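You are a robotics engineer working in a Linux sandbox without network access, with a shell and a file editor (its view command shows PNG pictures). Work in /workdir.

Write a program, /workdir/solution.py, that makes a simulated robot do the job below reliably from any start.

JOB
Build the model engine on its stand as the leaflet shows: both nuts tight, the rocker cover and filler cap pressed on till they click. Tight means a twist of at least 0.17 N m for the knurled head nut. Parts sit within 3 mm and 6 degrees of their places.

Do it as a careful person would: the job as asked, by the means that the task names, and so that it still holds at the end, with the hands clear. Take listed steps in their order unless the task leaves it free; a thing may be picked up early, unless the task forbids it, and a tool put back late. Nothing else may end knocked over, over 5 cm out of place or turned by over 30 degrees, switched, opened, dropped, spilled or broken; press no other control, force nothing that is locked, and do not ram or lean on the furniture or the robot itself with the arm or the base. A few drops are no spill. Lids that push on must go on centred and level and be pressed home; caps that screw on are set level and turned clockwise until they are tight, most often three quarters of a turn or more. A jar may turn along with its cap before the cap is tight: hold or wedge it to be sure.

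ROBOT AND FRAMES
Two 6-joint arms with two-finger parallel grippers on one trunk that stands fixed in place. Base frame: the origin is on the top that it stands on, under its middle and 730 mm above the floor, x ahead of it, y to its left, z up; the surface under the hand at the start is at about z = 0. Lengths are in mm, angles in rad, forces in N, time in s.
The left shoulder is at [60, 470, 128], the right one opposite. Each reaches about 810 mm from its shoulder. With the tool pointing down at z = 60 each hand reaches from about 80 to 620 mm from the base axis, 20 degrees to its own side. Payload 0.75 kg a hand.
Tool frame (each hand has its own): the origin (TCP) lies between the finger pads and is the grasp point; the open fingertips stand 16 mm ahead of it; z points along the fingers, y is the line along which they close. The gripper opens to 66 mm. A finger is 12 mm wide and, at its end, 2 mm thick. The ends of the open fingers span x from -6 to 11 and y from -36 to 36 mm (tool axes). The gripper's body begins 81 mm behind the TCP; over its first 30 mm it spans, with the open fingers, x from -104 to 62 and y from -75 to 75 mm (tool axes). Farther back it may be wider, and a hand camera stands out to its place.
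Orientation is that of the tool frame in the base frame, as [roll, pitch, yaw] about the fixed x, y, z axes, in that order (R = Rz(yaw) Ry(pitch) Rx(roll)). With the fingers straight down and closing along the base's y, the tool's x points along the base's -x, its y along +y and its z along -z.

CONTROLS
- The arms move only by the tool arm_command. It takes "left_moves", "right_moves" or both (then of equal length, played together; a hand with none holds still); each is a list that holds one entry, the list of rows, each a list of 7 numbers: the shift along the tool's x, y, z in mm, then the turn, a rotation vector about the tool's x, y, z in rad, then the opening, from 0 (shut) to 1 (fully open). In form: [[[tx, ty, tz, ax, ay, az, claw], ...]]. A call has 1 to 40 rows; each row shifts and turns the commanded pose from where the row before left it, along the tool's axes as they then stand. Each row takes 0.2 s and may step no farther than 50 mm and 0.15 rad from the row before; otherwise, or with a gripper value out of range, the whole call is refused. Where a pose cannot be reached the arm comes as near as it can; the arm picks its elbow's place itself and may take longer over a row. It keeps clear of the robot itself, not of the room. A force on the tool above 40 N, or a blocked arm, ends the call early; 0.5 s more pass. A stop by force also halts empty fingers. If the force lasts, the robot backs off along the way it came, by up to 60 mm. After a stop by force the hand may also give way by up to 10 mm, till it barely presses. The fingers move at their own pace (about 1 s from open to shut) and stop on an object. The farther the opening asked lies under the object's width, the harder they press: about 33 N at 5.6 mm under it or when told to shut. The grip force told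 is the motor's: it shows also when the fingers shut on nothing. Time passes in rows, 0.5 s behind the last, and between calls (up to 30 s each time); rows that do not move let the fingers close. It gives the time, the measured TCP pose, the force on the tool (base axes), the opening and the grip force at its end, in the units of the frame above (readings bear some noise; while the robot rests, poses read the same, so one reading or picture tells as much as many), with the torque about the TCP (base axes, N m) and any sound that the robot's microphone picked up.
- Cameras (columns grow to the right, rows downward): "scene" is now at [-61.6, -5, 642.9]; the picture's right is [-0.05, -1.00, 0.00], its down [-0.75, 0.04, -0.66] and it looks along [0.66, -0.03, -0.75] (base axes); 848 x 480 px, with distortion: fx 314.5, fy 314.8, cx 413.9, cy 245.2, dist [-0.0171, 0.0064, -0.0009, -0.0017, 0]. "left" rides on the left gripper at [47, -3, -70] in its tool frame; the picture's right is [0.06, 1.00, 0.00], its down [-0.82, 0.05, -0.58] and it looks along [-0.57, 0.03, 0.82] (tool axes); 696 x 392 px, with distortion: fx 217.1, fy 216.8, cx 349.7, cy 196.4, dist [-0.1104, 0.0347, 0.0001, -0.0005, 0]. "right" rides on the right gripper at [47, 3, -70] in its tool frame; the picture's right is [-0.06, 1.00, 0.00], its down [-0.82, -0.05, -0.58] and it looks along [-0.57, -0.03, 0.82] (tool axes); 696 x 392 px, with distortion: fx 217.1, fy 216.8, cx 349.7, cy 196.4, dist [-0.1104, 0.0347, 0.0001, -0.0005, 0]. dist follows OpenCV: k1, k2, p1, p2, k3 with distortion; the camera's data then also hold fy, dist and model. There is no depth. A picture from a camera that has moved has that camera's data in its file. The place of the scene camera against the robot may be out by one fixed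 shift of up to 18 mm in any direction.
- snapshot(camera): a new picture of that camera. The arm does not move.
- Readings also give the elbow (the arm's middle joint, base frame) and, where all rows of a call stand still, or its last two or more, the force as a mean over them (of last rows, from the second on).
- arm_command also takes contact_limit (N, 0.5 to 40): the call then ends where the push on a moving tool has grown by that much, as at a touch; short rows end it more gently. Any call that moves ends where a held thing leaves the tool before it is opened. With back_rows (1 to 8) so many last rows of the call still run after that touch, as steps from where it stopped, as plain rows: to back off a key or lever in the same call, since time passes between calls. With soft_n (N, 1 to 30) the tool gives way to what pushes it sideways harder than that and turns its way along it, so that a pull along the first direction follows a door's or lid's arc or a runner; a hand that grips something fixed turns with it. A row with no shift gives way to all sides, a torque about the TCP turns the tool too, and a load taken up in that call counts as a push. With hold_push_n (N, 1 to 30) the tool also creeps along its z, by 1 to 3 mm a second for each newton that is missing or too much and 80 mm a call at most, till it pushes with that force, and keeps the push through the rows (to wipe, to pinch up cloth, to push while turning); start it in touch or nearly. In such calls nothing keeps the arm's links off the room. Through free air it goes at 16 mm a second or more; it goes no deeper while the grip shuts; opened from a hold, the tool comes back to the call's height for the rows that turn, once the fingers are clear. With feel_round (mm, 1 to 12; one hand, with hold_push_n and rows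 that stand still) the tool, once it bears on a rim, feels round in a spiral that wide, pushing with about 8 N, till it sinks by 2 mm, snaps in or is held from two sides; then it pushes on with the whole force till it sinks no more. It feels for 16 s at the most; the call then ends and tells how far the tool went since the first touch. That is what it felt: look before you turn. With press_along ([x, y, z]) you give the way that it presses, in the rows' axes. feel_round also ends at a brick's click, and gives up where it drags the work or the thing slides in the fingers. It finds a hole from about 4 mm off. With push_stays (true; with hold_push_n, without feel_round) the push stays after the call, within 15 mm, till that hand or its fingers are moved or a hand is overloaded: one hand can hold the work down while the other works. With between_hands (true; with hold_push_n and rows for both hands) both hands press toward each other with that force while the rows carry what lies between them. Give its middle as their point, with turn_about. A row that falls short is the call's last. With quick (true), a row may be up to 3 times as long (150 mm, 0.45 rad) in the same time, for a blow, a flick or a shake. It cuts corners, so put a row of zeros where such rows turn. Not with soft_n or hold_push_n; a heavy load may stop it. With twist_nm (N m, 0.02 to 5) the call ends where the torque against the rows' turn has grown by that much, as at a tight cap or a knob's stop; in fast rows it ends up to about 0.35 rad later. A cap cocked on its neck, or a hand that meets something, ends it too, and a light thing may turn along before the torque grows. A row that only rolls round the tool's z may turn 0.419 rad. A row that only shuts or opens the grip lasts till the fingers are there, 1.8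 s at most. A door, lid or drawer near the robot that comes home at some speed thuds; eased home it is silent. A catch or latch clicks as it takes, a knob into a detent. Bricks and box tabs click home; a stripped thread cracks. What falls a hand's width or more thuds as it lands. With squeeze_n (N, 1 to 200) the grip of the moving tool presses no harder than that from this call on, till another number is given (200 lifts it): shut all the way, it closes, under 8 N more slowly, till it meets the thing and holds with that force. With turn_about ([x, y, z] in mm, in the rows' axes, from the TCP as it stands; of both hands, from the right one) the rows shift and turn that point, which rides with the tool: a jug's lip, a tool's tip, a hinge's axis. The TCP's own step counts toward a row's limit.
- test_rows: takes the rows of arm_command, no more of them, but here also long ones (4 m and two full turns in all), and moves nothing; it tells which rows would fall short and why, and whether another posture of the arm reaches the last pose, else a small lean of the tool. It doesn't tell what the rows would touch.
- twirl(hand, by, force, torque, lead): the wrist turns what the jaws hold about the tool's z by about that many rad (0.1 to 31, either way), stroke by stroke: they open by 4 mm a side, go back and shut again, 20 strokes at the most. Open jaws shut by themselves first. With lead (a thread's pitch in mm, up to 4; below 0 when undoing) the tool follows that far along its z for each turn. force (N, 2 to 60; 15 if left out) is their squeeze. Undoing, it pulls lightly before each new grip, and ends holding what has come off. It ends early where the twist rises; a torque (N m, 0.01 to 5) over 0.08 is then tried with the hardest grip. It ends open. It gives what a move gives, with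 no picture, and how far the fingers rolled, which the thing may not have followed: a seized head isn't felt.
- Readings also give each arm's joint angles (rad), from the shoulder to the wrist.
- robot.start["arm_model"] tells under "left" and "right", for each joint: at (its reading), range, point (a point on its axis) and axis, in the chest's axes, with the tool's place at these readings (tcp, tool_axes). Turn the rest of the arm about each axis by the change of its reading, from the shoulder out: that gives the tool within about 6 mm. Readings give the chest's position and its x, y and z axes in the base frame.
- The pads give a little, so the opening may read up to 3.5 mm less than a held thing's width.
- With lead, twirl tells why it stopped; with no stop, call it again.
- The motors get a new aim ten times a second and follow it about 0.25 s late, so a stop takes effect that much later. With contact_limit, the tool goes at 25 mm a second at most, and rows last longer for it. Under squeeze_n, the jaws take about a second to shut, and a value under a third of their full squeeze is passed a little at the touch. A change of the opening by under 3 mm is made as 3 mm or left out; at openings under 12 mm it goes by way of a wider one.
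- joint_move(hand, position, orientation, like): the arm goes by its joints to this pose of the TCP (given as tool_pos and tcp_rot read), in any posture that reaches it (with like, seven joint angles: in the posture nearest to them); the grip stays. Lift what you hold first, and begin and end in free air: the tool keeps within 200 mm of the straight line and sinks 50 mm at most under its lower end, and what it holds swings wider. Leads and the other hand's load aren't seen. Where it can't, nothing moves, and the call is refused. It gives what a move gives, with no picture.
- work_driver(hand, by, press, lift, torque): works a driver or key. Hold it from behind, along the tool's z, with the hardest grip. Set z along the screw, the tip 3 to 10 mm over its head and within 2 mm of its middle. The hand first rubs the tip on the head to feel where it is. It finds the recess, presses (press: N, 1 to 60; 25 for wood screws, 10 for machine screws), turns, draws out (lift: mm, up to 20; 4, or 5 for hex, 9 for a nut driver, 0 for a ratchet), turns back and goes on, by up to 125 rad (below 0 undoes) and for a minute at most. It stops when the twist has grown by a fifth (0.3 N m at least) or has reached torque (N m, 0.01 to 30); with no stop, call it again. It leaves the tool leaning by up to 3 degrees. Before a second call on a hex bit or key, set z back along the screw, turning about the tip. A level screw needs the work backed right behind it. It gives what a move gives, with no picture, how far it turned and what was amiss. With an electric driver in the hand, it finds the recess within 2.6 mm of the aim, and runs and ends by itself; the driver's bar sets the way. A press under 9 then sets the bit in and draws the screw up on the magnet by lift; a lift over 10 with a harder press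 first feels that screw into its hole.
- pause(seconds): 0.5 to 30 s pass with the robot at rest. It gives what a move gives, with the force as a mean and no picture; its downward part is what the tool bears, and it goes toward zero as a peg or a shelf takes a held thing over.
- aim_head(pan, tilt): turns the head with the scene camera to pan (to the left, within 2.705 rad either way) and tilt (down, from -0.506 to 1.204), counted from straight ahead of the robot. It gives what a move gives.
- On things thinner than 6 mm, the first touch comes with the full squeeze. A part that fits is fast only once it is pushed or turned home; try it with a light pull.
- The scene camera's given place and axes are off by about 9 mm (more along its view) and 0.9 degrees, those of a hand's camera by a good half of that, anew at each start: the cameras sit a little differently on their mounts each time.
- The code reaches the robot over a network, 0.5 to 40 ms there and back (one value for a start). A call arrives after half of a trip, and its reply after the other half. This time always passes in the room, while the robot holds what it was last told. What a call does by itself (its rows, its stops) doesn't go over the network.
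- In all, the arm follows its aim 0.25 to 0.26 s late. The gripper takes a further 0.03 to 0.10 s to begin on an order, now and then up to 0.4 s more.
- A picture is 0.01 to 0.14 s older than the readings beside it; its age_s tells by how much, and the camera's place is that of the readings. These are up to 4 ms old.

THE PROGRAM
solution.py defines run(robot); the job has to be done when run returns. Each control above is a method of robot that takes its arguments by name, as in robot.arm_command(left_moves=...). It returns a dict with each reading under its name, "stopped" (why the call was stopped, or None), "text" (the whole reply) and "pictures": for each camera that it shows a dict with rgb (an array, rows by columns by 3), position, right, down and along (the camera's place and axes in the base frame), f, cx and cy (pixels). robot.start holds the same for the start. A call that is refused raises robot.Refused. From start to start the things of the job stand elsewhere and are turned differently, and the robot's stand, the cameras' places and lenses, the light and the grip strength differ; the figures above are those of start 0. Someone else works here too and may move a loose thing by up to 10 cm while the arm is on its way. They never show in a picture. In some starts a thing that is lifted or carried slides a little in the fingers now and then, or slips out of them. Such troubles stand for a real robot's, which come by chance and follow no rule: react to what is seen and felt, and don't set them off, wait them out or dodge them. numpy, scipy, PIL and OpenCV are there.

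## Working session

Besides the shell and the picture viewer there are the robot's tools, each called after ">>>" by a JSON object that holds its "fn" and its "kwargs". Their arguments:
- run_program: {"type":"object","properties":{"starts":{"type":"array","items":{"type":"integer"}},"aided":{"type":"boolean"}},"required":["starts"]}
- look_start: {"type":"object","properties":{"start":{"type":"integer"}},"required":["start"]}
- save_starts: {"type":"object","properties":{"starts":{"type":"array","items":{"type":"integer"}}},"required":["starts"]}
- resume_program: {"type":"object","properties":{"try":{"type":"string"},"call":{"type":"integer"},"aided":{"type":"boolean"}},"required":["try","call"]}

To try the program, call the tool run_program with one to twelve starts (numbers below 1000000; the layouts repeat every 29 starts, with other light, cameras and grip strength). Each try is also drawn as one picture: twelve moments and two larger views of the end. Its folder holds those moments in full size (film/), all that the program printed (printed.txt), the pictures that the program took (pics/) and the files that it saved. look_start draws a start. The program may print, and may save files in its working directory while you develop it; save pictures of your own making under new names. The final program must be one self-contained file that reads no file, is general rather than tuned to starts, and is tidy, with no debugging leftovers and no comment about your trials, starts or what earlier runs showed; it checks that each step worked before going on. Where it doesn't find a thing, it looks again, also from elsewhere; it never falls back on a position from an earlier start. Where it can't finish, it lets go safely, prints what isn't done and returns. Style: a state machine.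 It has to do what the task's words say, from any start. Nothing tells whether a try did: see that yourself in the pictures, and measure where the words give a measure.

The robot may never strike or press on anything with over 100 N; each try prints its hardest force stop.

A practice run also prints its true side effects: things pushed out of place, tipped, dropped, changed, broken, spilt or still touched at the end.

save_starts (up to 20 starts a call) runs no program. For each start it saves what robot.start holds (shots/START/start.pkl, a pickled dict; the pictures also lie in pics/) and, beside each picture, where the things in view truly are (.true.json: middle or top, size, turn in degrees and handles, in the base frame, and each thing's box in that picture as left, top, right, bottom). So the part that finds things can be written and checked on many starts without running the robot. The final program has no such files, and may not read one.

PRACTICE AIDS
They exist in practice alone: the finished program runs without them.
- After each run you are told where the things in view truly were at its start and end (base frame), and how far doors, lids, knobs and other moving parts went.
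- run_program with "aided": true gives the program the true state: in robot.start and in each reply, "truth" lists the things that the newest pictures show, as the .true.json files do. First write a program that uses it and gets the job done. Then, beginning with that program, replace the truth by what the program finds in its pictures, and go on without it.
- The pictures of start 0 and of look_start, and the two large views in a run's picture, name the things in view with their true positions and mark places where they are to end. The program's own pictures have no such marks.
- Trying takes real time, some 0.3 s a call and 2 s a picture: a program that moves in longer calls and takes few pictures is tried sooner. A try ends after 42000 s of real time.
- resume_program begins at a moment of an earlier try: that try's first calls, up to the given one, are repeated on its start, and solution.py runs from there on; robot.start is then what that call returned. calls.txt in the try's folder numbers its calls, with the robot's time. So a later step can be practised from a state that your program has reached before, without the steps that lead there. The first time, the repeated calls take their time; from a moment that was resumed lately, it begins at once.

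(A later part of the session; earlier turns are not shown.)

>>> {"fn": "run_program", "kwargs": {"starts": [148,152,153,158,159,160,163,165,167,168,170,171], "aided": true}}

```text
start 148: the program ran to its end; ended at 1967 s after 1690 calls; force stops 0; side effects: none; picture: runs/042_start148/film.png
truly, at the start (base frame, mm): engine display stand middle [369.0, 9.0, 70.0], turned -172.0 degrees; model engine block middle [469.0, 160.0, 30.0], turned -90.0 degrees; model piston middle [245.0, 139.0, 21.0], turned 84.0 degrees; model piston middle [267.0, 264.0, 21.0], turned 144.0 degrees; model piston middle [508.0, 283.0, 21.0], turned -93.0 degrees; model piston middle [424.0, 352.0, 12.0], turned 82.0 degrees; model head gasket middle [384.0, 160.0, 19.0], turned -90.0 degrees; model cylinder head middle [454.0, -257.0, 28.0], turned -90.0 degrees; model air cleaner middle [272.0, -395.0, 18.0], turned -105.0 degrees; model exhaust stack middle [257.0, -315.0, 39.0], turned 117.0 degrees; model radiator core middle [444.0, 278.0, 54.0], turned -90.0 degrees; model oil filter middle [379.0, 352.0, 17.0], turned 121.0 degrees; knurled head nut middle [433.0, -418.0, 16.0], turned 9.0 degrees; knurled head nut middle [374.0, -168.0, 16.0], turned -173.0 degrees; model rocker cover middle [201.0, -320.0, 21.0], turned 103.0 degrees; model filler cap middle [211.0, -40.0, 16.0], turned -85.0 degrees
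truly, at the end (base frame, mm): engine display stand middle [354.0, -32.0, 70.0], turned 171.0 degrees; model engine block middle [346.0, -31.0, 74.0], turned 171.0 degrees; model piston middle [271.0, 78.0, 19.0], turned 154.0 degrees; model head gasket middle [381.0, 52.0, 10.0], turned 168.0 degrees; model cylinder head middle [345.0, -34.0, 114.0], turned 171.0 degrees; model air cleaner middle [339.0, -73.0, 132.0], turned -32.0 degrees; model exhaust stack middle [324.0, 12.0, 141.0], turned 101.0 degrees; model radiator core middle [506.0, 252.0, 18.0], turned 178.0 degrees; model oil filter middle [432.0, 153.0, 26.0], turned -166.0 degrees; knurled head nut middle [290.0, -22.0, 130.0], turned 88.0 degrees; knurled head nut middle [407.0, -77.0, 32.0], turned 171.0 degrees; model rocker cover middle [345.0, -30.0, 127.0], turned -9.0 degrees; model filler cap middle [345.0, -30.0, 139.0], turned 2.0 degrees; engine project board middle [355.0, -53.0, 12.0], turned -90.0 degrees; yellow resin bottle middle [677.0, -477.0, 63.0], turned -98.0 degrees; teal resin bottle middle [647.0, -572.0, 63.0], turned -118.0 degrees
LEFT [] test drop

start 152: the program ran to its end; ended at 2316 s after 1927 calls; force stops 0; side effects: none; picture: runs/042_start152/film.png
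truly, at the start (base frame, mm): engine display stand middle [376.0, -32.0, 70.0], turned -179.0 degrees; model engine block middle [471.0, 182.0, 30.0], turned 83.0 degrees; model piston middle [269.0, 78.0, 21.0], turned -140.0 degrees; model piston middle [229.0, 267.0, 21.0], turned 64.0 degrees; model piston middle [272.0, 287.0, 21.0], turned 75.0 degrees; model piston middle [510.0, 310.0, 21.0], turned 89.0 degrees; model head gasket middle [392.0, 165.0, 19.0], turned -90.0 degrees; model cylinder head middle [461.0, -252.0, 28.0], turned -90.0 degrees; model air cleaner middle [333.0, -349.0, 18.0], turned 169.0 degrees; model exhaust stack middle [269.0, -127.0, 39.0], turned 104.0 degrees; model radiator core middle [452.0, 283.0, 54.0], turned -90.0 degrees; model oil filter middle [176.0, 103.0, 10.0], turned -90.0 degrees; knurled head nut middle [299.0, -288.0, 16.0], turned -50.0 degrees; knurled head nut middle [304.0, -403.0, 16.0], turned -83.0 degrees; model rocker cover middle [360.0, -227.0, 21.0], turned -90.0 degrees; model filler cap middle [231.0, -71.0, 16.0], turned 108.0 degrees
truly, at the end (base frame, mm): engine display stand middle [364.0, -40.0, 70.0], turned 165.0 degrees; model engine block middle [356.0, -38.0, 74.0], turned -15.0 degrees; model piston middle [733.0, 404.0, 10.0], turned 167.0 degrees; model head gasket middle [353.0, 175.0, 15.0], turned 128.0 degrees; model cylinder head middle [356.0, -41.0, 114.0], turned 166.0 degrees; model air cleaner middle [334.0, -349.0, 18.0], turned 169.0 degrees; model exhaust stack middle [271.0, -127.0, 39.0], turned 104.0 degrees; model radiator core middle [511.0, 59.0, 15.0], turned 180.0 degrees; model oil filter middle [417.0, -11.0, 42.0], turned 162.0 degrees; knurled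 head nut middle [404.0, -85.0, 36.0], turned -21.0 degrees; knurled head nut middle [410.0, -52.0, 130.0], turned -37.0 degrees; model rocker cover middle [365.0, -141.0, 21.0], turned 142.0 degrees; model filler cap middle [233.0, -70.0, 16.0], turned 108.0 degrees; silicone tub middle [647.0, 443.0, 50.0], turned -76.0 degrees; engine project board middle [364.0, -47.0, 12.0], turned -90.0 degrees; yellow resin bottle middle [677.0, -477.0, 63.0], turned -98.0 degrees
LEFT ['rocker cover', 'filler cap', 'exhaust stack', 'air cleaner'] the rocker cover would not go onto its seat

start 153: the program ran to its end; ended at 2639 s after 2635 calls; force stops 0; side effects: none; picture: runs/042_start153/film.png
truly, at the start (base frame, mm): engine display stand middle [362.0, -39.0, 70.0], turned -90.0 degrees; model engine block middle [467.0, 125.0, 30.0], turned 85.0 degrees; model piston middle [403.0, 349.0, 12.0], turned 107.0 degrees; model piston middle [203.0, 161.0, 21.0], turned 36.0 degrees; model piston middle [465.0, 324.0, 21.0], turned 96.0 degrees; model piston middle [219.0, 260.0, 21.0], turned -129.0 degrees; model head gasket middle [392.0, 165.0, 19.0], turned -90.0 degrees; model cylinder head middle [461.0, -252.0, 28.0], turned -90.0 degrees; model air cleaner middle [236.0, -68.0, 18.0], turned 119.0 degrees; model exhaust stack middle [248.0, -338.0, 39.0], turned -129.0 degrees; model radiator core middle [452.0, 283.0, 54.0], turned -90.0 degrees; model oil filter middle [549.0, 289.0, 10.0], turned 103.0 degrees; knurled head nut middle [407.0, -351.0, 16.0], turned 11.0 degrees; knurled head nut middle [347.0, -220.0, 16.0], turned -17.0 degrees; model rocker cover middle [286.0, -394.0, 21.0], turned 2.0 degrees; model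 filler cap middle [455.0, -360.0, 16.0], turned 136.0 degrees
truly, at the end (base frame, mm): engine display stand middle [361.0, -39.0, 70.0], turned -97.0 degrees; model engine block middle [472.0, 126.0, 30.0], turned 86.0 degrees; model piston middle [403.0, 349.0, 12.0], turned 107.0 degrees; model piston middle [204.0, 159.0, 21.0], turned 36.0 degrees; model piston middle [466.0, 322.0, 21.0], turned 96.0 degrees; model piston middle [220.0, 258.0, 21.0], turned -129.0 degrees; model head gasket middle [392.0, 159.0, 23.0], turned -84.0 degrees; model cylinder head middle [462.0, -254.0, 28.0], turned -90.0 degrees; model air cleaner middle [237.0, -70.0, 18.0], turned 119.0 degrees; model exhaust stack middle [249.0, -340.0, 39.0], turned -129.0 degrees; model radiator core middle [364.0, 98.0, 20.0], turned 79.0 degrees; model oil filter middle [341.0, -83.0, 63.0], turned 122.0 degrees; knurled head nut middle [408.0, -353.0, 16.0], turned 11.0 degrees; knurled head nut middle [348.0, -222.0, 16.0], turned -17.0 degrees; model rocker cover middle [287.0, -396.0, 21.0], turned 2.0 degrees; model filler cap middle [456.0, -362.0, 16.0], turned 136.0 degrees
LEFT ['block', 'piston', 'piston', 'piston', 'piston', 'gasket', 'head', 'nut', 'nut', 'rocker cover', 'filler cap', 'exhaust stack', 'air cleaner'] the block would not go onto its seat

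start 158: the program ran to its end; ended at 1723 s after 2678 calls; force stops 0; side effects: none; picture: runs/042_start158/film.png
truly, at the start (base frame, mm): engine display stand middle [207.0, -33.0, 68.0], turned -168.0 degrees; model engine block middle [472.0, 165.0, 30.0], turned -91.0 degrees; model piston middle [222.0, 209.0, 21.0], turned 7.0 degrees; model piston middle [378.0, 0.0, 21.0], turned 76.0 degrees; model piston middle [238.0, 84.0, 21.0], turned 61.0 degrees; model piston middle [216.0, 271.0, 21.0], turned 18.0 degrees; model head gasket middle [387.0, 167.0, 19.0], turned -91.0 degrees; model cylinder head middle [446.0, -251.0, 28.0], turned -91.0 degrees; model air cleaner middle [499.0, -370.0, 18.0], turned -10.0 degrees; model exhaust stack middle [297.0, -344.0, 39.0], turned -35.0 degrees; model radiator core middle [450.0, 284.0, 54.0], turned -91.0 degrees; model oil filter middle [370.0, 70.0, 26.0], turned 15.0 degrees; knurled head nut middle [426.0, -406.0, 16.0], turned 161.0 degrees; knurled head nut middle [257.0, -389.0, 16.0], turned -164.0 degrees; model rocker cover middle [346.0, -224.0, 21.0], turned -91.0 degrees; model filler cap middle [291.0, -171.0, 16.0], turned 129.0 degrees
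truly, at the end (base frame, mm): engine display stand middle [207.0, -32.0, 68.0], turned -168.0 degrees; model engine block middle [199.0, -33.0, 72.0], turned 12.0 degrees; model piston middle [14.0, 62.0, 10.0], turned 19.0 degrees; model head gasket middle [323.0, 42.0, 24.0], turned -43.0 degrees; model cylinder head middle [198.0, -38.0, 112.0], turned -168.0 degrees; model air cleaner middle [206.0, -77.0, 130.0], turned 65.0 degrees; model exhaust stack middle [162.0, -3.0, 138.0], turned 32.0 degrees; model radiator core middle [281.0, 81.0, 16.0], turned 49.0 degrees; model oil filter middle [269.0, 6.0, 41.0], turned 61.0 degrees; knurled head nut middle [143.0, -45.0, 127.0], turned -72.0 degrees; knurled head nut middle [252.0, -22.0, 129.0], turned -41.0 degrees; model rocker cover middle [197.0, -34.0, 125.0], turned -168.0 degrees; model filler cap middle [144.0, -119.0, 8.0], turned -88.0 degrees; silicone tub middle [647.0, 443.0, 50.0], turned -76.0 degrees; engine project board middle [353.0, -44.0, 12.0], turned -91.0 degrees; yellow resin bottle middle [677.0, -477.0, 63.0], turned -98.0 degrees
LEFT [] test drop

start 159: the program ran to its end; ended at 2111 s after 1718 calls; force stops 0; side effects: none; picture: runs/042_start159/film.png
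truly, at the start (base frame, mm): engine display stand middle [404.0, -19.0, 70.0], turned -99.0 degrees; model engine block middle [473.0, 176.0, 30.0], turned -90.0 degrees; model piston middle [242.0, 26.0, 21.0], turned -99.0 degrees; model piston middle [219.0, 123.0, 21.0], turned 135.0 degrees; model piston middle [289.0, 338.0, 21.0], turned -89.0 degrees; model piston middle [262.0, -78.0, 21.0], turned 100.0 degrees; model head gasket middle [388.0, 177.0, 19.0], turned -90.0 degrees; model cylinder head middle [456.0, -240.0, 28.0], turned -90.0 degrees; model air cleaner middle [354.0, -332.0, 18.0], turned -139.0 degrees; model exhaust stack middle [230.0, -310.0, 39.0], turned -37.0 degrees; model radiator core middle [449.0, 295.0, 54.0], turned -90.0 degrees; model oil filter middle [249.0, 286.0, 26.0], turned 120.0 degrees; knurled head nut middle [487.0, -352.0, 16.0], turned 40.0 degrees; knurled head nut middle [506.0, -446.0, 7.0], turned 39.0 degrees; model rocker cover middle [267.0, -396.0, 21.0], turned -138.0 degrees; model filler cap middle [232.0, -13.0, 16.0], turned -62.0 degrees
truly, at the end (base frame, mm): engine display stand middle [370.0, -8.0, 70.0], turned -99.0 degrees; model engine block middle [368.0, -15.0, 74.0], turned 81.0 degrees; model piston middle [52.0, 34.0, 12.0], turned 83.0 degrees; model head gasket middle [471.0, 82.0, 10.0], turned -80.0 degrees; model cylinder head middle [372.0, -16.0, 114.0], turned -99.0 degrees; model air cleaner middle [450.0, -58.0, 18.0], turned -62.0 degrees; model exhaust stack middle [327.0, -37.0, 141.0], turned 7.0 degrees; model radiator core middle [504.0, -88.0, 16.0], turned -6.0 degrees; model oil filter middle [336.0, 42.0, 42.0], turned 126.0 degrees; knurled head nut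 middle [360.0, -71.0, 130.0], turned -154.0 degrees; knurled head nut middle [378.0, 39.0, 130.0], turned 44.0 degrees; model rocker cover middle [368.0, -16.0, 127.0], turned -99.0 degrees; model filler cap middle [368.0, -16.0, 139.0], turned -30.0 degrees; silicone tub middle [647.0, 443.0, 50.0], turned -76.0 degrees; yellow resin bottle middle [677.0, -477.0, 63.0], turned -98.0 degrees; teal resin bottle middle [647.0, -572.0, 63.0], turned -118.0 degrees
LEFT [] no air cleaner was found

start 160: the program ran to its end; ended at 1431 s after 1356 calls; force stops 0; side effects: none; picture: runs/042_start160/film.png
truly, at the start (base frame, mm): engine display stand middle [356.0, -42.0, 70.0], turned -90.0 degrees; model engine block middle [471.0, 162.0, 30.0], turned -90.0 degrees; model piston middle [233.0, 288.0, 21.0], turned 110.0 degrees; model piston middle [236.0, 205.0, 21.0], turned -80.0 degrees; model piston middle [288.0, 287.0, 21.0], turned 154.0 degrees; model piston middle [222.0, 67.0, 21.0], turned -40.0 degrees; model head gasket middle [386.0, 162.0, 19.0], turned -90.0 degrees; model cylinder head middle [455.0, -255.0, 28.0], turned -90.0 degrees; model air cleaner middle [462.0, -383.0, 18.0], turned -73.0 degrees; model exhaust stack middle [370.0, -303.0, 39.0], turned 48.0 degrees; model radiator core middle [447.0, 280.0, 54.0], turned -90.0 degrees; model oil filter middle [538.0, 352.0, 17.0], turned 69.0 degrees; knurled head nut middle [224.0, -41.0, 16.0], turned -8.0 degrees; knurled head nut middle [261.0, -83.0, 16.0], turned -116.0 degrees; model rocker cover middle [245.0, -323.0, 21.0], turned 84.0 degrees; model filler cap middle [327.0, -308.0, 16.0], turned -7.0 degrees
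truly, at the end (base frame, mm): engine display stand middle [356.0, -42.0, 70.0], turned -90.0 degrees; model engine block middle [356.0, -50.0, 74.0], turned -90.0 degrees; model head gasket middle [437.0, 56.0, 19.0], turned -83.0 degrees; model cylinder head middle [360.0, -50.0, 114.0], turned -90.0 degrees; model air cleaner middle [400.0, -50.0, 132.0], turned -31.0 degrees; model exhaust stack middle [319.0, -78.0, 141.0], turned 125.0 degrees; model radiator core middle [357.0, 47.0, 70.0], turned -90.0 degrees; model oil filter middle [624.0, 391.0, 10.0], turned 60.0 degrees; knurled head nut middle [357.0, 6.0, 130.0], turned -39.0 degrees; knurled head nut middle [356.0, -106.0, 130.0], turned 172.0 degrees; model rocker cover middle [283.0, -192.0, 21.0], turned 75.0 degrees; model filler cap middle [327.0, -308.0, 16.0], turned -7.0 degrees; engine project board middle [356.0, -50.0, 12.0], turned -90.0 degrees; silicone tub middle [647.0, 443.0, 50.0], turned -76.0 degrees; yellow resin bottle middle [677.0, -477.0, 63.0], turned -98.0 degrees; teal resin bottle middle [647.0, -572.0, 63.0], turned -118.0 degrees
LEFT [] test drop

start 163: the program ran to its end; ended at 1014 s after 995 calls; force stops 0; side effects: oil filter on the floor; picture: runs/042_start163/film.png
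truly, at the start (base frame, mm): engine display stand middle [357.0, -45.0, 70.0], turned 3.0 degrees; model engine block middle [462.0, 170.0, 30.0], turned -90.0 degrees; model piston middle [352.0, 281.0, 21.0], turned -97.0 degrees; model piston middle [217.0, -25.0, 21.0], turned 81.0 degrees; model piston middle [295.0, 203.0, 21.0], turned -116.0 degrees; model piston middle [284.0, 79.0, 21.0], turned 31.0 degrees; model head gasket middle [377.0, 170.0, 19.0], turned -90.0 degrees; model cylinder head middle [444.0, -247.0, 28.0], turned -90.0 degrees; model air cleaner middle [328.0, -331.0, 18.0], turned 18.0 degrees; model exhaust stack middle [501.0, -355.0, 39.0], turned 95.0 degrees; model radiator core middle [437.0, 288.0, 54.0], turned -90.0 degrees; model oil filter middle [210.0, 170.0, 26.0], turned -51.0 degrees; knurled head nut middle [345.0, -181.0, 16.0], turned -42.0 degrees; knurled head nut middle [281.0, -206.0, 16.0], turned -68.0 degrees; model rocker cover middle [305.0, -427.0, 20.0], turned -16.0 degrees; model filler cap middle [436.0, -376.0, 16.0], turned 11.0 degrees
truly, at the end (base frame, mm): engine display stand middle [345.0, -51.0, 70.0], turned -4.0 degrees; model engine block middle [354.0, -51.0, 74.0], turned -4.0 degrees; model piston middle [366.0, -52.0, 75.0], turned -123.0 degrees; model piston middle [316.0, -48.0, 82.0], turned 71.0 degrees; model piston middle [341.0, -50.0, 75.0], turned -166.0 degrees; model piston middle [391.0, -54.0, 82.0], turned -15.0 degrees; model head gasket middle [353.0, -51.0, 96.0], turned 176.0 degrees; model cylinder head middle [366.0, -138.0, 38.0], turned -16.0 degrees; model air cleaner middle [328.0, -330.0, 18.0], turned 18.0 degrees; model exhaust stack middle [501.0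, -355.0, 39.0], turned 95.0 degrees; model radiator core middle [392.0, 133.0, 23.0], turned -68.0 degrees; knurled head nut middle [343.0, -186.0, 16.0], turned -45.0 degrees; knurled head nut middle [281.0, -206.0, 16.0], turned -68.0 degrees; model rocker cover middle [305.0, -427.0, 20.0], turned -15.0 degrees; model filler cap middle [436.0, -376.0, 16.0], turned 11.0 degrees; engine project board middle [346.0, -41.0, 12.0], turned -90.0 degrees
LEFT ['head', 'nut', 'nut', 'rocker cover', 'filler cap', 'exhaust stack', 'air cleaner'] the fingers did not close on the head

start 165: the program ran to its end; ended at 1722 s after 1251 calls; force stops 0; side effects: head gasket is still touched; picture: runs/042_start165/film.png
truly, at the start (base frame, mm): engine display stand middle [379.0, -39.0, 70.0], turned 56.0 degrees; model engine block middle [477.0, 165.0, 30.0], turned -90.0 degrees; model piston middle [259.0, 175.0, 21.0], turned 180.0 degrees; model piston middle [540.0, 221.0, 12.0], turned -175.0 degrees; model piston middle [203.0, -25.0, 21.0], turned 168.0 degrees; model piston middle [266.0, 331.0, 21.0], turned 100.0 degrees; model head gasket middle [392.0, 165.0, 19.0], turned -90.0 degrees; model cylinder head middle [461.0, -252.0, 28.0], turned -90.0 degrees; model air cleaner middle [441.0, -407.0, 18.0], turned -77.0 degrees; model exhaust stack middle [171.0, -297.0, 9.0], turned -92.0 degrees; model radiator core middle [452.0, 283.0, 54.0], turned -90.0 degrees; model oil filter middle [416.0, 320.0, 26.0], turned 92.0 degrees; knurled head nut middle [366.0, -405.0, 16.0], turned 72.0 degrees; knurled head nut middle [353.0, -277.0, 16.0], turned 120.0 degrees; model rocker cover middle [291.0, -324.0, 21.0], turned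 -89.0 degrees; model filler cap middle [214.0, -62.0, 16.0], turned 36.0 degrees
truly, at the end (base frame, mm): engine display stand middle [339.0, -28.0, 70.0], turned 66.0 degrees; model engine block middle [342.0, -20.0, 74.0], turned 66.0 degrees; model piston middle [345.0, 42.0, 107.0], turned 142.0 degrees; model piston middle [453.0, -165.0, 19.0], turned -161.0 degrees; model piston middle [327.0, -55.0, 82.0], turned -114.0 degrees; model head gasket middle [342.0, -20.0, 110.0], turned -114.0 degrees; model cylinder head middle [476.0, -70.0, 23.0], turned 127.0 degrees; model air cleaner middle [441.0, -407.0, 18.0], turned -77.0 degrees; model exhaust stack middle [171.0, -297.0, 9.0], turned -92.0 degrees; model radiator core middle [465.0, 140.0, 16.0], turned -176.0 degrees; model oil filter middle [359.0, -86.0, 42.0], turned -116.0 degrees; knurled head nut middle [366.0, -405.0, 16.0], turned 72.0 degrees; knurled head nut middle [353.0, -277.0, 16.0], turned 120.0 degrees; model rocker cover middle [291.0, -324.0, 21.0], turned -89.0 degrees; model filler cap middle [214.0, -62.0, 16.0], turned 36.0 degrees; engine project board middle [362.0, -47.0, 12.0], turned -90.0 degrees
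LEFT ['head', 'nut', 'nut', 'rocker cover', 'filler cap', 'exhaust stack', 'air cleaner'] no head was found

start 167: the program ran to its end; ended at 2269 s after 1791 calls; force stops 0; side effects: none; picture: runs/042_start167/film.png
truly, at the start (base frame, mm): engine display stand middle [280.0, -39.0, 70.0], turned -22.0 degrees; model engine block middle [458.0, 161.0, 30.0], turned -88.0 degrees; model piston middle [411.0, 320.0, 21.0], turned 145.0 degrees; model piston middle [346.0, 293.0, 21.0], turned 3.0 degrees; model piston middle [236.0, 267.0, 21.0], turned -137.0 degrees; model piston middle [246.0, 96.0, 21.0], turned -65.0 degrees; model head gasket middle [373.0, 159.0, 19.0], turned -88.0 degrees; model cylinder head middle [455.0, -256.0, 28.0], turned -88.0 degrees; model air cleaner middle [505.0, -368.0, 18.0], turned -154.0 degrees; model exhaust stack middle [350.0, -277.0, 39.0], turned 97.0 degrees; model radiator core middle [430.0, 278.0, 54.0], turned -88.0 degrees; model oil filter middle [266.0, 352.0, 17.0], turned -85.0 degrees; knurled head nut middle [284.0, -280.0, 16.0], turned -111.0 degrees; knurled head nut middle [189.0, -314.0, 10.0], turned -69.0 degrees; model rocker cover middle [334.0, -431.0, 21.0], turned 157.0 degrees; model filler cap middle [300.0, -351.0, 16.0], turned 58.0 degrees
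truly, at the end (base frame, mm): engine display stand middle [280.0, -39.0, 70.0], turned -22.0 degrees; model engine block middle [288.0, -42.0, 74.0], turned 158.0 degrees; model piston middle [304.0, 39.0, 19.0], turned -108.0 degrees; model head gasket middle [344.0, 55.0, 10.0], turned -40.0 degrees; model cylinder head middle [289.0, -39.0, 114.0], turned -22.0 degrees; model air cleaner middle [313.0, -238.0, 29.0], turned 64.0 degrees; model exhaust stack middle [299.0, -88.0, 141.0], turned 36.0 degrees; model radiator core middle [377.0, 124.0, 23.0], turned -88.0 degrees; model oil filter middle [471.0, 559.0, 10.0], turned 48.0 degrees; knurled head nut middle [236.0, -21.0, 130.0], turned 174.0 degrees; knurled head nut middle [339.0, -64.0, 130.0], turned -90.0 degrees; model rocker cover middle [363.0, -175.0, 26.0], turned -36.0 degrees; model filler cap middle [300.0, -351.0, 16.0], turned 58.0 degrees; engine project board middle [350.0, -54.0, 12.0], turned -88.0 degrees; yellow resin bottle middle [677.0, -477.0, 63.0], turned -98.0 degrees; teal resin bottle middle [647.0, -572.0, 63.0], turned -118.0 degrees
LEFT [] no air cleaner was found

start 168: the program ran to its end; ended at 2300 s after 1629 calls; force stops 0; side effects: none; picture: runs/042_start168/film.png
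truly, at the start (base frame, mm): engine display stand middle [288.0, -28.0, 70.0], turned 17.0 degrees; model engine block middle [477.0, 165.0, 30.0], turned -90.0 degrees; model piston middle [441.0, 332.0, 21.0], turned 116.0 degrees; model piston middle [258.0, 94.0, 21.0], turned 180.0 degrees; model piston middle [508.0, 267.0, 21.0], turned -147.0 degrees; model head gasket middle [392.0, 165.0, 19.0], turned -90.0 degrees; model cylinder head middle [461.0, -252.0, 28.0], turned -90.0 degrees; model air cleaner middle [214.0, -343.0, 18.0], turned -113.0 degrees; model exhaust stack middle [383.0, -252.0, 39.0], turned 49.0 degrees; model radiator core middle [452.0, 283.0, 54.0], turned -90.0 degrees; model oil filter middle [208.0, 164.0, 26.0], turned -113.0 degrees; knurled head nut middle [269.0, -141.0, 16.0], turned 92.0 degrees; knurled head nut middle [470.0, -400.0, 16.0], turned 117.0 degrees; model rocker cover middle [340.0, -387.0, 21.0], turned 16.0 degrees; model filler cap middle [490.0, -359.0, 16.0], turned -177.0 degrees; engine project board middle [362.0, -47.0, 12.0], turned -90.0 degrees
truly, at the end (base frame, mm): engine display stand middle [289.0, -28.0, 70.0], turned 17.0 degrees; model engine block middle [297.0, -26.0, 74.0], turned -162.0 degrees; model head gasket middle [393.0, 168.0, 19.0], turned -89.0 degrees; model cylinder head middle [296.0, -23.0, 114.0], turned 17.0 degrees; model air cleaner middle [284.0, 16.0, 132.0], turned 69.0 degrees; model exhaust stack middle [335.0, -54.0, 141.0], turned 52.0 degrees; model radiator core middle [413.0, 159.0, 26.0], turned -179.0 degrees; model oil filter middle [259.0, -82.0, 42.0], turned -98.0 degrees; knurled head nut middle [350.0, -9.0, 130.0], turned 84.0 degrees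; knurled head nut middle [243.0, -42.0, 130.0], turned 175.0 degrees; model rocker cover middle [297.0, -26.0, 127.0], turned 17.0 degrees; model filler cap middle [297.0, -26.0, 139.0], turned -153.0 degrees; silicone tub middle [647.0, 443.0, 50.0], turned -76.0 degrees; yellow resin bottle middle [677.0, -477.0, 63.0], turned -98.0 degrees; teal resin bottle middle [647.0, -572.0, 63.0], turned -118.0 degrees; engine project board middle [362.0, -47.0, 12.0], turned -90.0 degrees
LEFT [] test drop

start 170: the program ran to its end; ended at 1127 s after 578 calls; force stops 0; side effects: none; picture: runs/042_start170/film.png
truly, at the start (base frame, mm): engine display stand middle [349.0, -21.0, 70.0], turned -91.0 degrees; model engine block middle [470.0, 180.0, 30.0], turned -91.0 degrees; model piston middle [269.0, 207.0, 21.0], turned -42.0 degrees; model piston middle [243.0, 38.0, 21.0], turned -80.0 degrees; model piston middle [235.0, -3.0, 21.0], turned 83.0 degrees; model piston middle [244.0, 80.0, 21.0], turned 17.0 degrees; model head gasket middle [385.0, 182.0, 19.0], turned -91.0 degrees; model cylinder head middle [443.0, -237.0, 28.0], turned -91.0 degrees; model air cleaner middle [301.0, -319.0, 18.0], turned -41.0 degrees; model exhaust stack middle [430.0, -329.0, 39.0], turned -24.0 degrees; model radiator core middle [448.0, 298.0, 54.0], turned -91.0 degrees; model oil filter middle [333.0, 334.0, 26.0], turned -57.0 degrees; knurled head nut middle [299.0, -444.0, 7.0], turned 114.0 degrees; knurled head nut middle [243.0, -346.0, 16.0], turned 168.0 degrees; model rocker cover middle [222.0, -68.0, 21.0], turned 163.0 degrees; model filler cap middle [309.0, -374.0, 16.0], turned -176.0 degrees
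truly, at the end (base frame, mm): engine display stand middle [349.0, -21.0, 70.0], turned -91.0 degrees; model engine block middle [479.0, -54.0, 42.0], turned 55.0 degrees; model piston middle [269.0, 207.0, 21.0], turned -42.0 degrees; model piston middle [243.0, 38.0, 21.0], turned -80.0 degrees; model piston middle [235.0, -3.0, 21.0], turned 83.0 degrees; model piston middle [244.0, 80.0, 21.0], turned 17.0 degrees; model head gasket middle [434.0, 89.0, 18.0], turned 89.0 degrees; model cylinder head middle [443.0, -237.0, 28.0], turned -91.0 degrees; model air cleaner middle [301.0, -319.0, 18.0], turned -41.0 degrees; model exhaust stack middle [430.0, -329.0, 39.0], turned -24.0 degrees; model radiator core middle [353.0, 131.0, 21.0], turned 84.0 degrees; model oil filter middle [309.0, 23.0, 42.0], turned 93.0 degrees; knurled head nut middle [299.0, -444.0, 7.0], turned 114.0 degrees; knurled head nut middle [243.0, -346.0, 16.0], turned 168.0 degrees; model rocker cover middle [222.0, -68.0, 21.0], turned 163.0 degrees; model filler cap middle [309.0, -374.0, 16.0], turned -176.0 degrees
LEFT ['block', 'piston', 'piston', 'piston', 'piston', 'gasket', 'head', 'nut', 'nut', 'rocker cover', 'filler cap', 'exhaust stack', 'air cleaner'] no block was found

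start 171: the program ran to its end; ended at 2971 s after 2226 calls; force stops 0; side effects: none; picture: runs/042_start171/film.png
truly, at the start (base frame, mm): engine display stand middle [362.0, -39.0, 70.0], turned -90.0 degrees; model engine block middle [463.0, 96.0, 30.0], turned 86.0 degrees; model piston middle [507.0, 300.0, 21.0], turned -83.0 degrees; model piston middle [303.0, 182.0, 21.0], turned -160.0 degrees; model piston middle [243.0, 259.0, 21.0], turned -155.0 degrees; model piston middle [462.0, 225.0, 21.0], turned 145.0 degrees; model head gasket middle [392.0, 165.0, 19.0], turned -90.0 degrees; model cylinder head middle [461.0, -252.0, 28.0], turned -90.0 degrees; model air cleaner middle [271.0, -227.0, 18.0], turned 59.0 degrees; model exhaust stack middle [437.0, -425.0, 39.0], turned -2.0 degrees; model radiator core middle [452.0, 283.0, 54.0], turned -90.0 degrees; model oil filter middle [210.0, 171.0, 26.0], turned 34.0 degrees; knurled head nut middle [260.0, 116.0, 16.0], turned -149.0 degrees; knurled head nut middle [248.0, 3.0, 16.0], turned -48.0 degrees; model rocker cover middle [216.0, -343.0, 21.0], turned -48.0 degrees; model filler cap middle [373.0, -238.0, 16.0], turned 26.0 degrees
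truly, at the end (base frame, mm): engine display stand middle [362.0, -40.0, 70.0], turned -90.0 degrees; model engine block middle [362.0, -48.0, 74.0], turned 90.0 degrees; model piston middle [518.0, 104.0, 19.0], turned 19.0 degrees; model head gasket middle [439.0, 133.0, 15.0], turned -71.0 degrees; model cylinder head middle [366.0, -48.0, 114.0], turned -90.0 degrees; model air cleaner middle [271.0, -227.0, 18.0], turned 59.0 degrees; model exhaust stack middle [437.0, -425.0, 39.0], turned -2.0 degrees; model radiator core middle [389.0, 71.0, 37.0], turned -91.0 degrees; model oil filter middle [320.0, 4.0, 42.0], turned -102.0 degrees; knurled head nut middle [362.0, 8.0, 130.0], turned -127.0 degrees; knurled head nut middle [296.0, 32.0, 20.0], turned 95.0 degrees; model rocker cover middle [216.0, -343.0, 21.0], turned -48.0 degrees; model filler cap middle [373.0, -238.0, 16.0], turned 26.0 degrees; silicone tub middle [647.0, 443.0, 50.0], turned -76.0 degrees; yellow resin bottle middle [677.0, -477.0, 63.0], turned -98.0 degrees; teal resin bottle middle [647.0, -572.0, 63.0], turned -118.0 degrees
LEFT ['nut', 'rocker cover', 'filler cap', 'exhaust stack', 'air cleaner'] the nut could not be brought to its place
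```

```bash
cd /workdir; cat > dev/drops.sh <<'E'
#!/bin/bash
for d in /workdir/runs/$1*; do echo -n "$(basename $d)"; grep -E "^(DROP|LIES|SKIP|Traceback|.*Error)|crash|^Setback" $d/log.txt | grep -v "test drop" | sed 's/  */ /g; s/\[ /[/g; s/\.\([] ]\)/\1/g; s/ at \[.*//; s/^LIES [a-z ]*\(found\|missing\)/\1/; s/^SKIP.*/SKIP/; s/^Setback: \(.\{0,34\}\).*/!\1/; s/\[[-0-9]*, [-0-9]*, \([-0-9]*\)\] rel/z\1/g' | tr '\n' ' ' | sed 's/DROP/\n/g'; echo; done
E
chmod +x dev/drops.sh; dev/drops.sh 042 | cut -c1-170
```

```text
042_start148
 radiator row 2/21 missing [477.0, 270.0, 52.0] rel[-79 -320] T70 !no radiator was found SKIP 
 oil filter row 9/16 missing [432.0, 153.0, 26.0] rel[-55 -197] T0 !no oil filter was found SKIP 
 block row 7/18 found [431.0, 89.0, 30.0] rel[-64 -133] T0 
 piston row 6/13 found [219.0, 88.0, 19.0] rel[145 -97] T90 [266.0, 264.0, 21.0] rel[128 -278] T0 [511.0, 290.0, 21.0] rel[-109 -345] T0 [424.0, 352.0, 12.0] rel[-13 -391
 piston row 11/15 !no finger can reach into the bore SKIP 
 piston row 9/14 found [219.0, 88.0, 19.0] rel[145 -97] T90 [309.0, -25.0, 82.0] rel[37 -1] T1 [409.0, 46.0, 19.0] rel[-49 -87] T90 [271.0, 78.0, 19.0] rel[92 -96] T90 
 piston row 2/10 found [359.0, -33.0, 76.0] rel[-13 -2] T1 [309.0, -25.0, 82.0] rel[38 -2] T1 [268.0, -171.0, 21.0] rel[54 149] T180 [271.0, 78.0, 19.0] rel[92 -97] T90 
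 gasket row 11/19 found [380.0, 52.0, 10.0] rel[-20 -89] T180 !the gasket is out of reach SKIP 
 nut row 5/8 missing [433.0, -418.0, 16.0] rel[-150 365] T0 [407.0, -78.0, 32.0] rel[-68 34] T0 
 nut row 6/16 found [433.0, -418.0, 16.0] rel[-150 365] T0 [407.0, -78.0, 32.0] rel[-68 34] T0 
 rocker cover row 9/20 found [309.0, -162.0, 21.0] rel[15 134] T0 
 filler cap row 21/25 found [371.0, 120.0, 18.0] rel[0 -155] T91 
 exhaust stack row 1/13 found [242.0, -275.0, 18.0] rel[62 256] T90 
 air cleaner row 9/13 found [363.0, -136.0, 18.0] rel[-34 98] T0 
042_start152
 radiator row 12/20 missing [524.0, 77.0, 45.0] rel[-137 -152] T45 !no radiator was found SKIP 
 oil filter row 2/11 found [300.0, 189.0, 19.0] rel[108 -206] T90 
 block row 6/18 found [450.0, 116.0, 30.0] rel[-56 -171] T0 
 piston row 4/15 found [269.0, 78.0, 21.0] rel[111 -90] T0 [86.0, 130.0, 10.0] rel[301 -96] T90 [272.0, 287.0, 21.0] rel[159 -294] T0 [510.0, 310.0, 21.0] rel[-66 -374] T
 piston row 10/13 missing [317.0, -30.0, 82.0] rel[38 2] T0 [86.0, 130.0, 10.0] rel[301 -97] T90 [733.0, 404.0, 10.0] rel[-260 -520] T90 [510.0, 310.0, 21.0] rel[-66 -375
 piston row 1/14 found [317.0, -30.0, 82.0] rel[38 2] T0 [86.0, 130.0, 10.0] rel[301 -97] T90 [733.0, 404.0, 10.0] rel[-260 -520] T90 [551.0, 356.0, 10.0] rel[-95 -429] T
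 piston row 1/11 found [318.0, -30.0, 82.0] rel[37 1] T0 [366.0, -42.0, 75.0] rel[-12 1] T0 [733.0, 404.0, 10.0] rel[-260 -521] T90 [260.0, -209.0, 21.0] rel[50 189] T0 !
 nut row 5/11 found [403.0, -85.0, 36.0] rel[-59 34] T90 [304.0, -403.0, 16.0] rel[-40 367] T0 !the fingers did not close on the n !the fingers did not close on the n SKI
 rocker cover row 14/20 found [357.0, -135.0, 21.0] rel[-26 93] T180 !the rocker cover would not go onto !the rocker cover would not go onto !the rocker cover would not g
042_start153
 radiator row 6/11 missing [364.0, 92.0, 30.0] rel[-137 0] T99 !no radiator was found SKIP 
 oil filter row 19/23 missing [348.0, -94.0, 63.0] rel[49 -16] T89 !no oil filter was found SKIP !the block would not go onto its se !the block would not go onto its se !
042_start158
 radiator row 7/19 missing [285.0, 71.0, 26.0] rel[-106 -86] T94 !no radiator was found SKIP 
 oil filter row 9/12 missing [269.0, 7.0, 41.0] rel[-76 -27] T62 !no oil filter was found SKIP 
 block row 1/19 found [471.0, 165.0, 30.0] rel[-308 -137] T0 
 piston row 10/15 found [222.0, 209.0, 21.0] rel[-74 -234] T0 [378.0, 0.0, 21.0] rel[-181 3] T0 [237.0, 85.0, 21.0] rel[-62 -110] T0 [112.0, 140.0, 10.0] rel[48 -191] T90
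 piston row 4/11 found [236.0, -27.0, 81.0] rel[-38 -1] T1 [378.0, 0.0, 21.0] rel[-181 3] T0 [129.0, 53.0, 10.0] rel[50 -103] T90 [112.0, 140.0, 10.0] rel[48 -192] T90 
 piston row 6/12 missing [235.0, -26.0, 81.0] rel[-38 -2] T1 [211.0, -31.0, 74.0] rel[-13 -2] T2 [129.0, 53.0, 10.0] rel[50 -102] T90 [14.0, 62.0, 10.0] rel[161 -135] T90
 piston row 3/13 found [235.0, -26.0, 81.0] rel[-38 -2] T1 [211.0, -31.0, 74.0] rel[-13 -2] T2 [227.0, 186.0, 19.0] rel[-74 -211] T90 [14.0, 62.0, 10.0] rel[161 -135] T90
 gasket row 10/19 found [316.0, 44.0, 31.0] rel[-131 -53] T18 !the gasket is out of reach SKIP 
 nut row 8/15 found [426.0, -406.0, 16.0] rel[-141 410] T0 [320.0, -181.0, 16.0] rel[-86 168] T0 
 nut row 11/17 found [332.0, -163.0, 16.0] rel[-101 153] T180 [252.0, -22.0, 129.0] rel[-56 -1] T1 
 rocker cover row 3/15 found [352.0, -223.0, 21.0] rel[-109 217] T0 
 filler cap row 8/11 found [144.0, -119.0, 8.0] rel[73 70] T90 !the filler cap is out of reach SKIP 
 exhaust stack row 5/16 found [308.0, -281.0, 39.0] rel[-53 263] T0 
 air cleaner row 5/16 found [458.0, -272.0, 18.0] rel[-202 286] T0 
042_start159
 radiator row 8/11 missing [391.0, 114.0, 36.0] rel[-132 8] T78 !no radiator was found SKIP 
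 oil filter row 16/22 found [303.0, 107.0, 19.0] rel[-112 -78] T90 
 piston row 4/12 missing [242.0, 26.0, 21.0] rel[-22 -126] T0 [52.0, 34.0, 12.0] rel[-1 -315] T180 [289.0, 338.0, 21.0] rel[-338 -127] T0 [262.0, -78.0, 21.0] rel[77 -90]
 piston row 3/8 found [258.0, 44.0, 19.0] rel[-42 -113] T90 [52.0, 34.0, 12.0] rel[-1 -315] T180 [289.0, 338.0, 21.0] rel[-338 -127] T0 [262.0, -78.0, 21.0] rel[77 -90] T
 piston row 4/15 found [258.0, 44.0, 19.0] rel[-42 -113] T90 [52.0, 34.0, 12.0] rel[-2 -315] T180 [415.0, 418.0, 10.0] rel[-436 -14] T90 [371.0, -4.0, 75.0] rel[-12 6] T0
 piston row 3/11 found [367.0, -29.0, 75.0] rel[13 6] T0 [52.0, 34.0, 12.0] rel[-3 -315] T180 [250.0, -154.0, 21.0] rel[154 -91] T0 [371.0, -4.0, 75.0] rel[-12 6] T0 
 gasket row 7/11 
 head row 3/11 found [462.0, -226.0, 28.0] rel[195 130] T0 
 nut row 12/15 found [468.0, 95.0, 20.0] rel[-124 87] T88 [506.0, -446.0, 7.0] rel[405 206] T0 
 nut row 7/10 found [306.0, -254.0, 16.0] rel[245 -22] T0 [378.0, 40.0, 130.0] rel[-56 7] T0 
 rocker cover row 6/15 found [363.0, -261.0, 21.0] rel[244 37] T0 
 filler cap row 3/9 found [252.0, -4.0, 16.0] rel[7 -112] T0 
 exhaust stack row 2/12 found [246.0, -342.0, 18.0] rel[341 -68] T90 
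 air cleaner row 10/13 missing [450.0, -58.0, 18.0] rel[30 92] T180 !no air cleaner was found SKIP 
042_start160
 radiator row 1/11 found [451.0, 279.0, 58.0] rel[-329 95] T11 found [451.0, 279.0, 58.0] rel[-329 95] T11 
 oil filter row 9/18 missing [478.0, 152.0, 60.0] rel[-203 122] T76 !no oil filter was found SKIP 
 block row 12/33 found [433.0, 98.0, 37.0] rel[-148 77] T6 
 piston row 5/10 found [233.0, 288.0, 21.0] rel[-338 -124] T0 [237.0, 205.0, 21.0] rel[-255 -120] T0 [288.0, 287.0, 21.0] rel[-337 -69] T0 [261.0, -22.0, 19.0] rel[-28 -9
 piston row 2/13 found [357.0, -87.0, 83.0] rel[37 1] T1 [237.0, 205.0, 21.0] rel[-255 -119] T0 [288.0, 287.0, 21.0] rel[-337 -68] T0 [261.0, -22.0, 19.0] rel[-28 -96] T9
 piston row 5/15 found [357.0, -87.0, 83.0] rel[37 0] T1 [357.0, -62.0, 76.0] rel[12 0] T1 [326.0, 229.0, 21.0] rel[-279 -30] T0 [261.0, -22.0, 19.0] rel[-28 -96] T90 
 piston row 1/9 found [356.0, -87.0, 83.0] rel[37 0] T1 [356.0, -62.0, 76.0] rel[12 0] T1 [357.0, -37.0, 75.0] rel[-13 1] T0 [225.0, -163.0, 19.0] rel[113 -131] T90 
 gasket row 6/11 found [437.0, 56.0, 19.0] rel[-106 80] T161 !the gasket is out of reach SKIP 
 nut row 3/9 found [247.0, -21.0, 16.0] rel[-29 -110] T0 [261.0, -83.0, 16.0] rel[33 -96] T0 
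 nut row 4/9 found [357.0, 6.0, 130.0] rel[-56 1] T0 [266.0, -66.0, 20.0] rel[17 -90] T90 
 rocker cover row 6/12 found [282.0, -191.0, 21.0] rel[141 -74] T153 !the fingers did not close on the r SKIP 
 exhaust stack row 3/11 found [357.0, -258.0, 18.0] rel[208 1] T90 
 air cleaner row 3/13 found [480.0, -310.0, 18.0] rel[259 126] T0 
042_start163
 radiator row 8/19 missing [410.0, 136.0, 62.0] rel[38 193] T14 !no radiator was found SKIP 
 oil filter row 12/17 missing [341.0, 61.0, -720.0] rel[-24 116] T90 !no oil filter was found SKIP 
 piston row 1/11 found [352.0, 281.0, 21.0] rel[-30 333] T0 [210.0, -2.0, 19.0] rel[-151 41] T90 [295.0, 203.0, 21.0] rel[-81 252] T0 [284.0, 79.0, 21.0] rel[-83 127] T0 
 piston row 1/11 found [352.0, 281.0, 21.0] rel[-31 335] T0 [210.0, -2.0, 19.0] rel[-151 42] T90 [315.0, 210.0, 19.0] rel[-63 261] T90 [391.0, -55.0, 82.0] rel[33 3] T1 
 piston row 2/10 found [366.0, -52.0, 75.0] rel[8 3] T0 [350.0, -267.0, 19.0] rel[8 -212] T90 [315.0, 210.0, 19.0] rel[-62 261] T90 [391.0, -54.0, 82.0] rel[33 3] T1 
 piston row 4/10 found [366.0, -52.0, 75.0] rel[8 4] T0 [347.0, -150.0, 19.0] rel[-4 -95] T90 [341.0, -51.0, 75.0] rel[-17 3] T1 [391.0, -54.0, 82.0] rel[33 4] T1 
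 gasket row 7/18 found [384.0, 91.0, 25.0] rel[15 147] T9 
 head row 11/16 found [367.0, -133.0, 39.0] rel[15 -77] T14 found [367.0, -133.0, 39.0] rel[15 -77] T14 !the fingers did not close on the h SKIP 
042_start165
 radiator row 18/33 missing [429.0, 141.0, 37.0] rel[181 -14] T90 !no radiator was found SKIP 
 oil filter row 18/40 found [271.0, 40.0, 26.0] rel[25 90] T0 
 piston row 9/13 !no finger can reach into the bore SKIP 
 piston row 7/15 found [354.0, 25.0, 107.0] rel[45 8] T0 [540.0, 221.0, 12.0] rel[300 -81] T0 [170.0, -25.0, 10.0] rel[-77 155] T90 [342.0, 299.0, 19.0] rel[290 131] T90 
 piston row 7/13 missing [353.0, 25.0, 107.0] rel[44 8] T0 [347.0, -10.0, 75.0] rel[10 -1] T1 [410.0, 132.0, 32.0] rel[165 0] T180 [342.0, 299.0, 19.0] rel[289 131] T90 
 piston row 7/11 found [353.0, 25.0, 107.0] rel[44 8] T0 [347.0, -10.0, 75.0] rel[10 -1] T1 [410.0, 132.0, 32.0] rel[165 0] T180 [400.0, -210.0, 19.0] rel[-151 -131] T90 
 gasket row 2/11 found [396.0, 168.0, 19.0] rel[191 27] T0 !stopped in row 4 (left hand): the  missing [342.0, -21.0, 111.0] rel[-3 -1] T15 !no gasket was found SKIP 
 head row 22/26 missing [476.0, -70.0, 23.0] rel[7 -143] T170 !no head was found SKIP 
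042_start167
 radiator row 11/17 missing [335.0, 82.0, 21.0] rel[0 137] T83 !no radiator was found SKIP 
 oil filter row 2/18 missing [471.0, 559.0, 10.0] rel[-61 629] T90 !no oil filter was found SKIP 
 piston row 9/12 found [411.0, 320.0, 21.0] rel[-23 386] T0 [346.0, 293.0, 21.0] rel[-73 336] T0 [296.0, 124.0, 19.0] rel[-52 161] T90 [246.0, 96.0, 21.0] rel[-87 115] T0
 piston row 7/13 missing [411.0, 320.0, 21.0] rel[-24 386] T0 [348.0, 54.0, 35.0] rel[23 117] T97 [296.0, 124.0, 19.0] rel[-52 161] T90 [252.0, -28.0, 82.0] rel[-33 4] T1
 piston row 10/15 found [431.0, 71.0, 19.0] rel[93 164] T90 [348.0, 54.0, 35.0] rel[23 116] T97 [296.0, 124.0, 19.0] rel[-52 160] T90 [252.0, -28.0, 82.0] rel[-33 3] T1 
 piston row 13/24 found [407.0, -99.0, 19.0] rel[137 -0] T90 [343.0, 52.0, 35.0] rel[19 113] T96 [299.0, -48.0, 75.0] rel[18 4] T0 [253.0, -29.0, 82.0] rel[-32 4] T1 
 gasket row 9/14 found [344.0, 55.0, 10.0] rel[19 115] T0 !the fingers did not close on the g SKIP 
 head row 2/15 found [455.0, -256.0, 28.0] rel[244 -127] T0 
 nut row 4/12 found [346.0, -259.0, 16.0] rel[145 -171] T0 [189.0, -314.0, 10.0] rel[22 -284] T52 
 nut row 7/11 found [236.0, -21.0, 130.0] rel[-51 5] T0 [322.0, -154.0, 16.0] rel[81 -84] T180 
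 rocker cover row 12/15 missing [363.0, -178.0, 26.0] rel[128 -91] T90 !no rocker cover was found SKIP 
 exhaust stack row 3/10 found [387.0, -224.0, 39.0] rel[168 -123] T0 
 air cleaner row 12/16 found [506.0, -92.0, 18.0] rel[226 44] T180 missing [313.0, -238.0, 29.0] rel[105 -166] T78 !no air cleaner was found SKIP 
042_start168
 radiator row 8/23 missing [405.0, 162.0, 26.0] rel[162 142] T91 !no radiator was found SKIP 
 oil filter row 4/17 missing [204.0, 160.0, 26.0] rel[-29 203] T2 
 block row 2/15 found [476.0, 166.0, 30.0] rel[231 123] T0 
 piston row 1/20 found [500.0, 317.0, 21.0] rel[300 259] T0 [441.0, 332.0, 21.0] rel[249 292] T0 [257.0, 95.0, 21.0] rel[0 125] T0 [508.0, 267.0, 21.0] rel[292 209] T0 
 piston row 7/15 found [500.0, 317.0, 21.0] rel[301 259] T0 [425.0, 175.0, 41.0] rel[185 148] T90 [260.0, -37.0, 82.0] rel[-38 -2] T0 [508.0, 267.0, 21.0] rel[293 209] T0
 piston row 18/25 found [284.0, -31.0, 75.0] rel[-14 -3] T0 [426.0, 175.0, 41.0] rel[186 148] T90 [260.0, -38.0, 82.0] rel[-39 -2] T0 [393.0, 90.0, 19.0] rel[128 78] T90 
 piston row 5/15 found [285.0, -29.0, 75.0] rel[-13 -2] T0 [335.0, 217.0, 19.0] rel[112 216] T90 [261.0, -37.0, 82.0] rel[-38 -2] T0 [308.0, -22.0, 75.0] rel[12 -3] T0 !t
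 nut row 16/22 found [254.0, -63.0, 122.0] rel[-52 -25] T0 [470.0, -400.0, 16.0] rel[48 -412] T0 
 nut row 5/12 found [339.0, -177.0, 16.0] rel[-7 -159] T0 [243.0, -42.0, 130.0] rel[-56 -1] T0 
 rocker cover row 7/14 found [378.0, -190.0, 21.0] rel[26 -184] T0 
 filler cap row 1/15 found [490.0, -359.0, 16.0] rel[78 -380] T0 
 exhaust stack row 3/10 found [388.0, -204.0, 39.0] rel[30 -201] T0 
 air cleaner row 10/21 found [293.0, -178.0, 18.0] rel[-50 -145] T0 
042_start170
 radiator row 7/11 missing [392.0, 90.0, 35.0] rel[-119 44] T63 missing [392.0, 90.0, 35.0] rel[-119 44] T63 missing [392.0, 90.0, 35.0] rel[-120 44] T63 !the fingers did
 oil filter row 19/26 missing [157.0, 47.0, 10.0] rel[-73 -190] T90 
 block row 19/32 missing [479.0, -54.0, 42.0] rel[24 133] T130 !no block was found SKIP 
042_start171
 radiator row 7/11 !the radiator is out of reach SKIP 
 oil filter row 2/19 found [107.0, 229.0, 10.0] rel[-276 -248] T90 
 piston row 8/14 found [507.0, 300.0, 21.0] rel[-346 152] T0 [303.0, 182.0, 21.0] rel[-228 -52] T0 [275.0, 166.0, 19.0] rel[-212 -80] T90 [462.0, 225.0, 21.0] rel[-271 10
 piston row 7/12 found [507.0, 300.0, 21.0] rel[-346 151] T0 [363.0, -84.0, 82.0] rel[38 7] T1 [275.0, 166.0, 19.0] rel[-212 -81] T90 [520.0, 14.0, 22.0] rel[-60 164] T8 
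 piston row 3/9 found [363.0, -60.0, 76.0] rel[14 7] T1 [363.0, -85.0, 82.0] rel[39 7] T1 [275.0, 166.0, 19.0] rel[-213 -80] T90 [440.0, 65.0, 19.0] rel[-111 84] T90 !the
 piston row 5/12 found [363.0, -60.0, 76.0] rel[14 7] T1 [363.0, -85.0, 82.0] rel[39 7] T1 [336.0, 148.0, 19.0] rel[-194 -19] T90 [440.0, 65.0, 19.0] rel[-111 84] T90 
 gasket row 4/11 found [434.0, 129.0, 19.0] rel[-175 78] T20 missing [434.0, 129.0, 19.0] rel[-175 78] T20 !no gasket was found SKIP 
 head row 3/11 found [462.0, -245.0, 28.0] rel[199 105] T0 
 nut row 3/8 found [260.0, 116.0, 16.0] rel[-163 -96] T0 [296.0, 32.0, 20.0] rel[-79 -60] T90 !the fingers did not close on the n 
```

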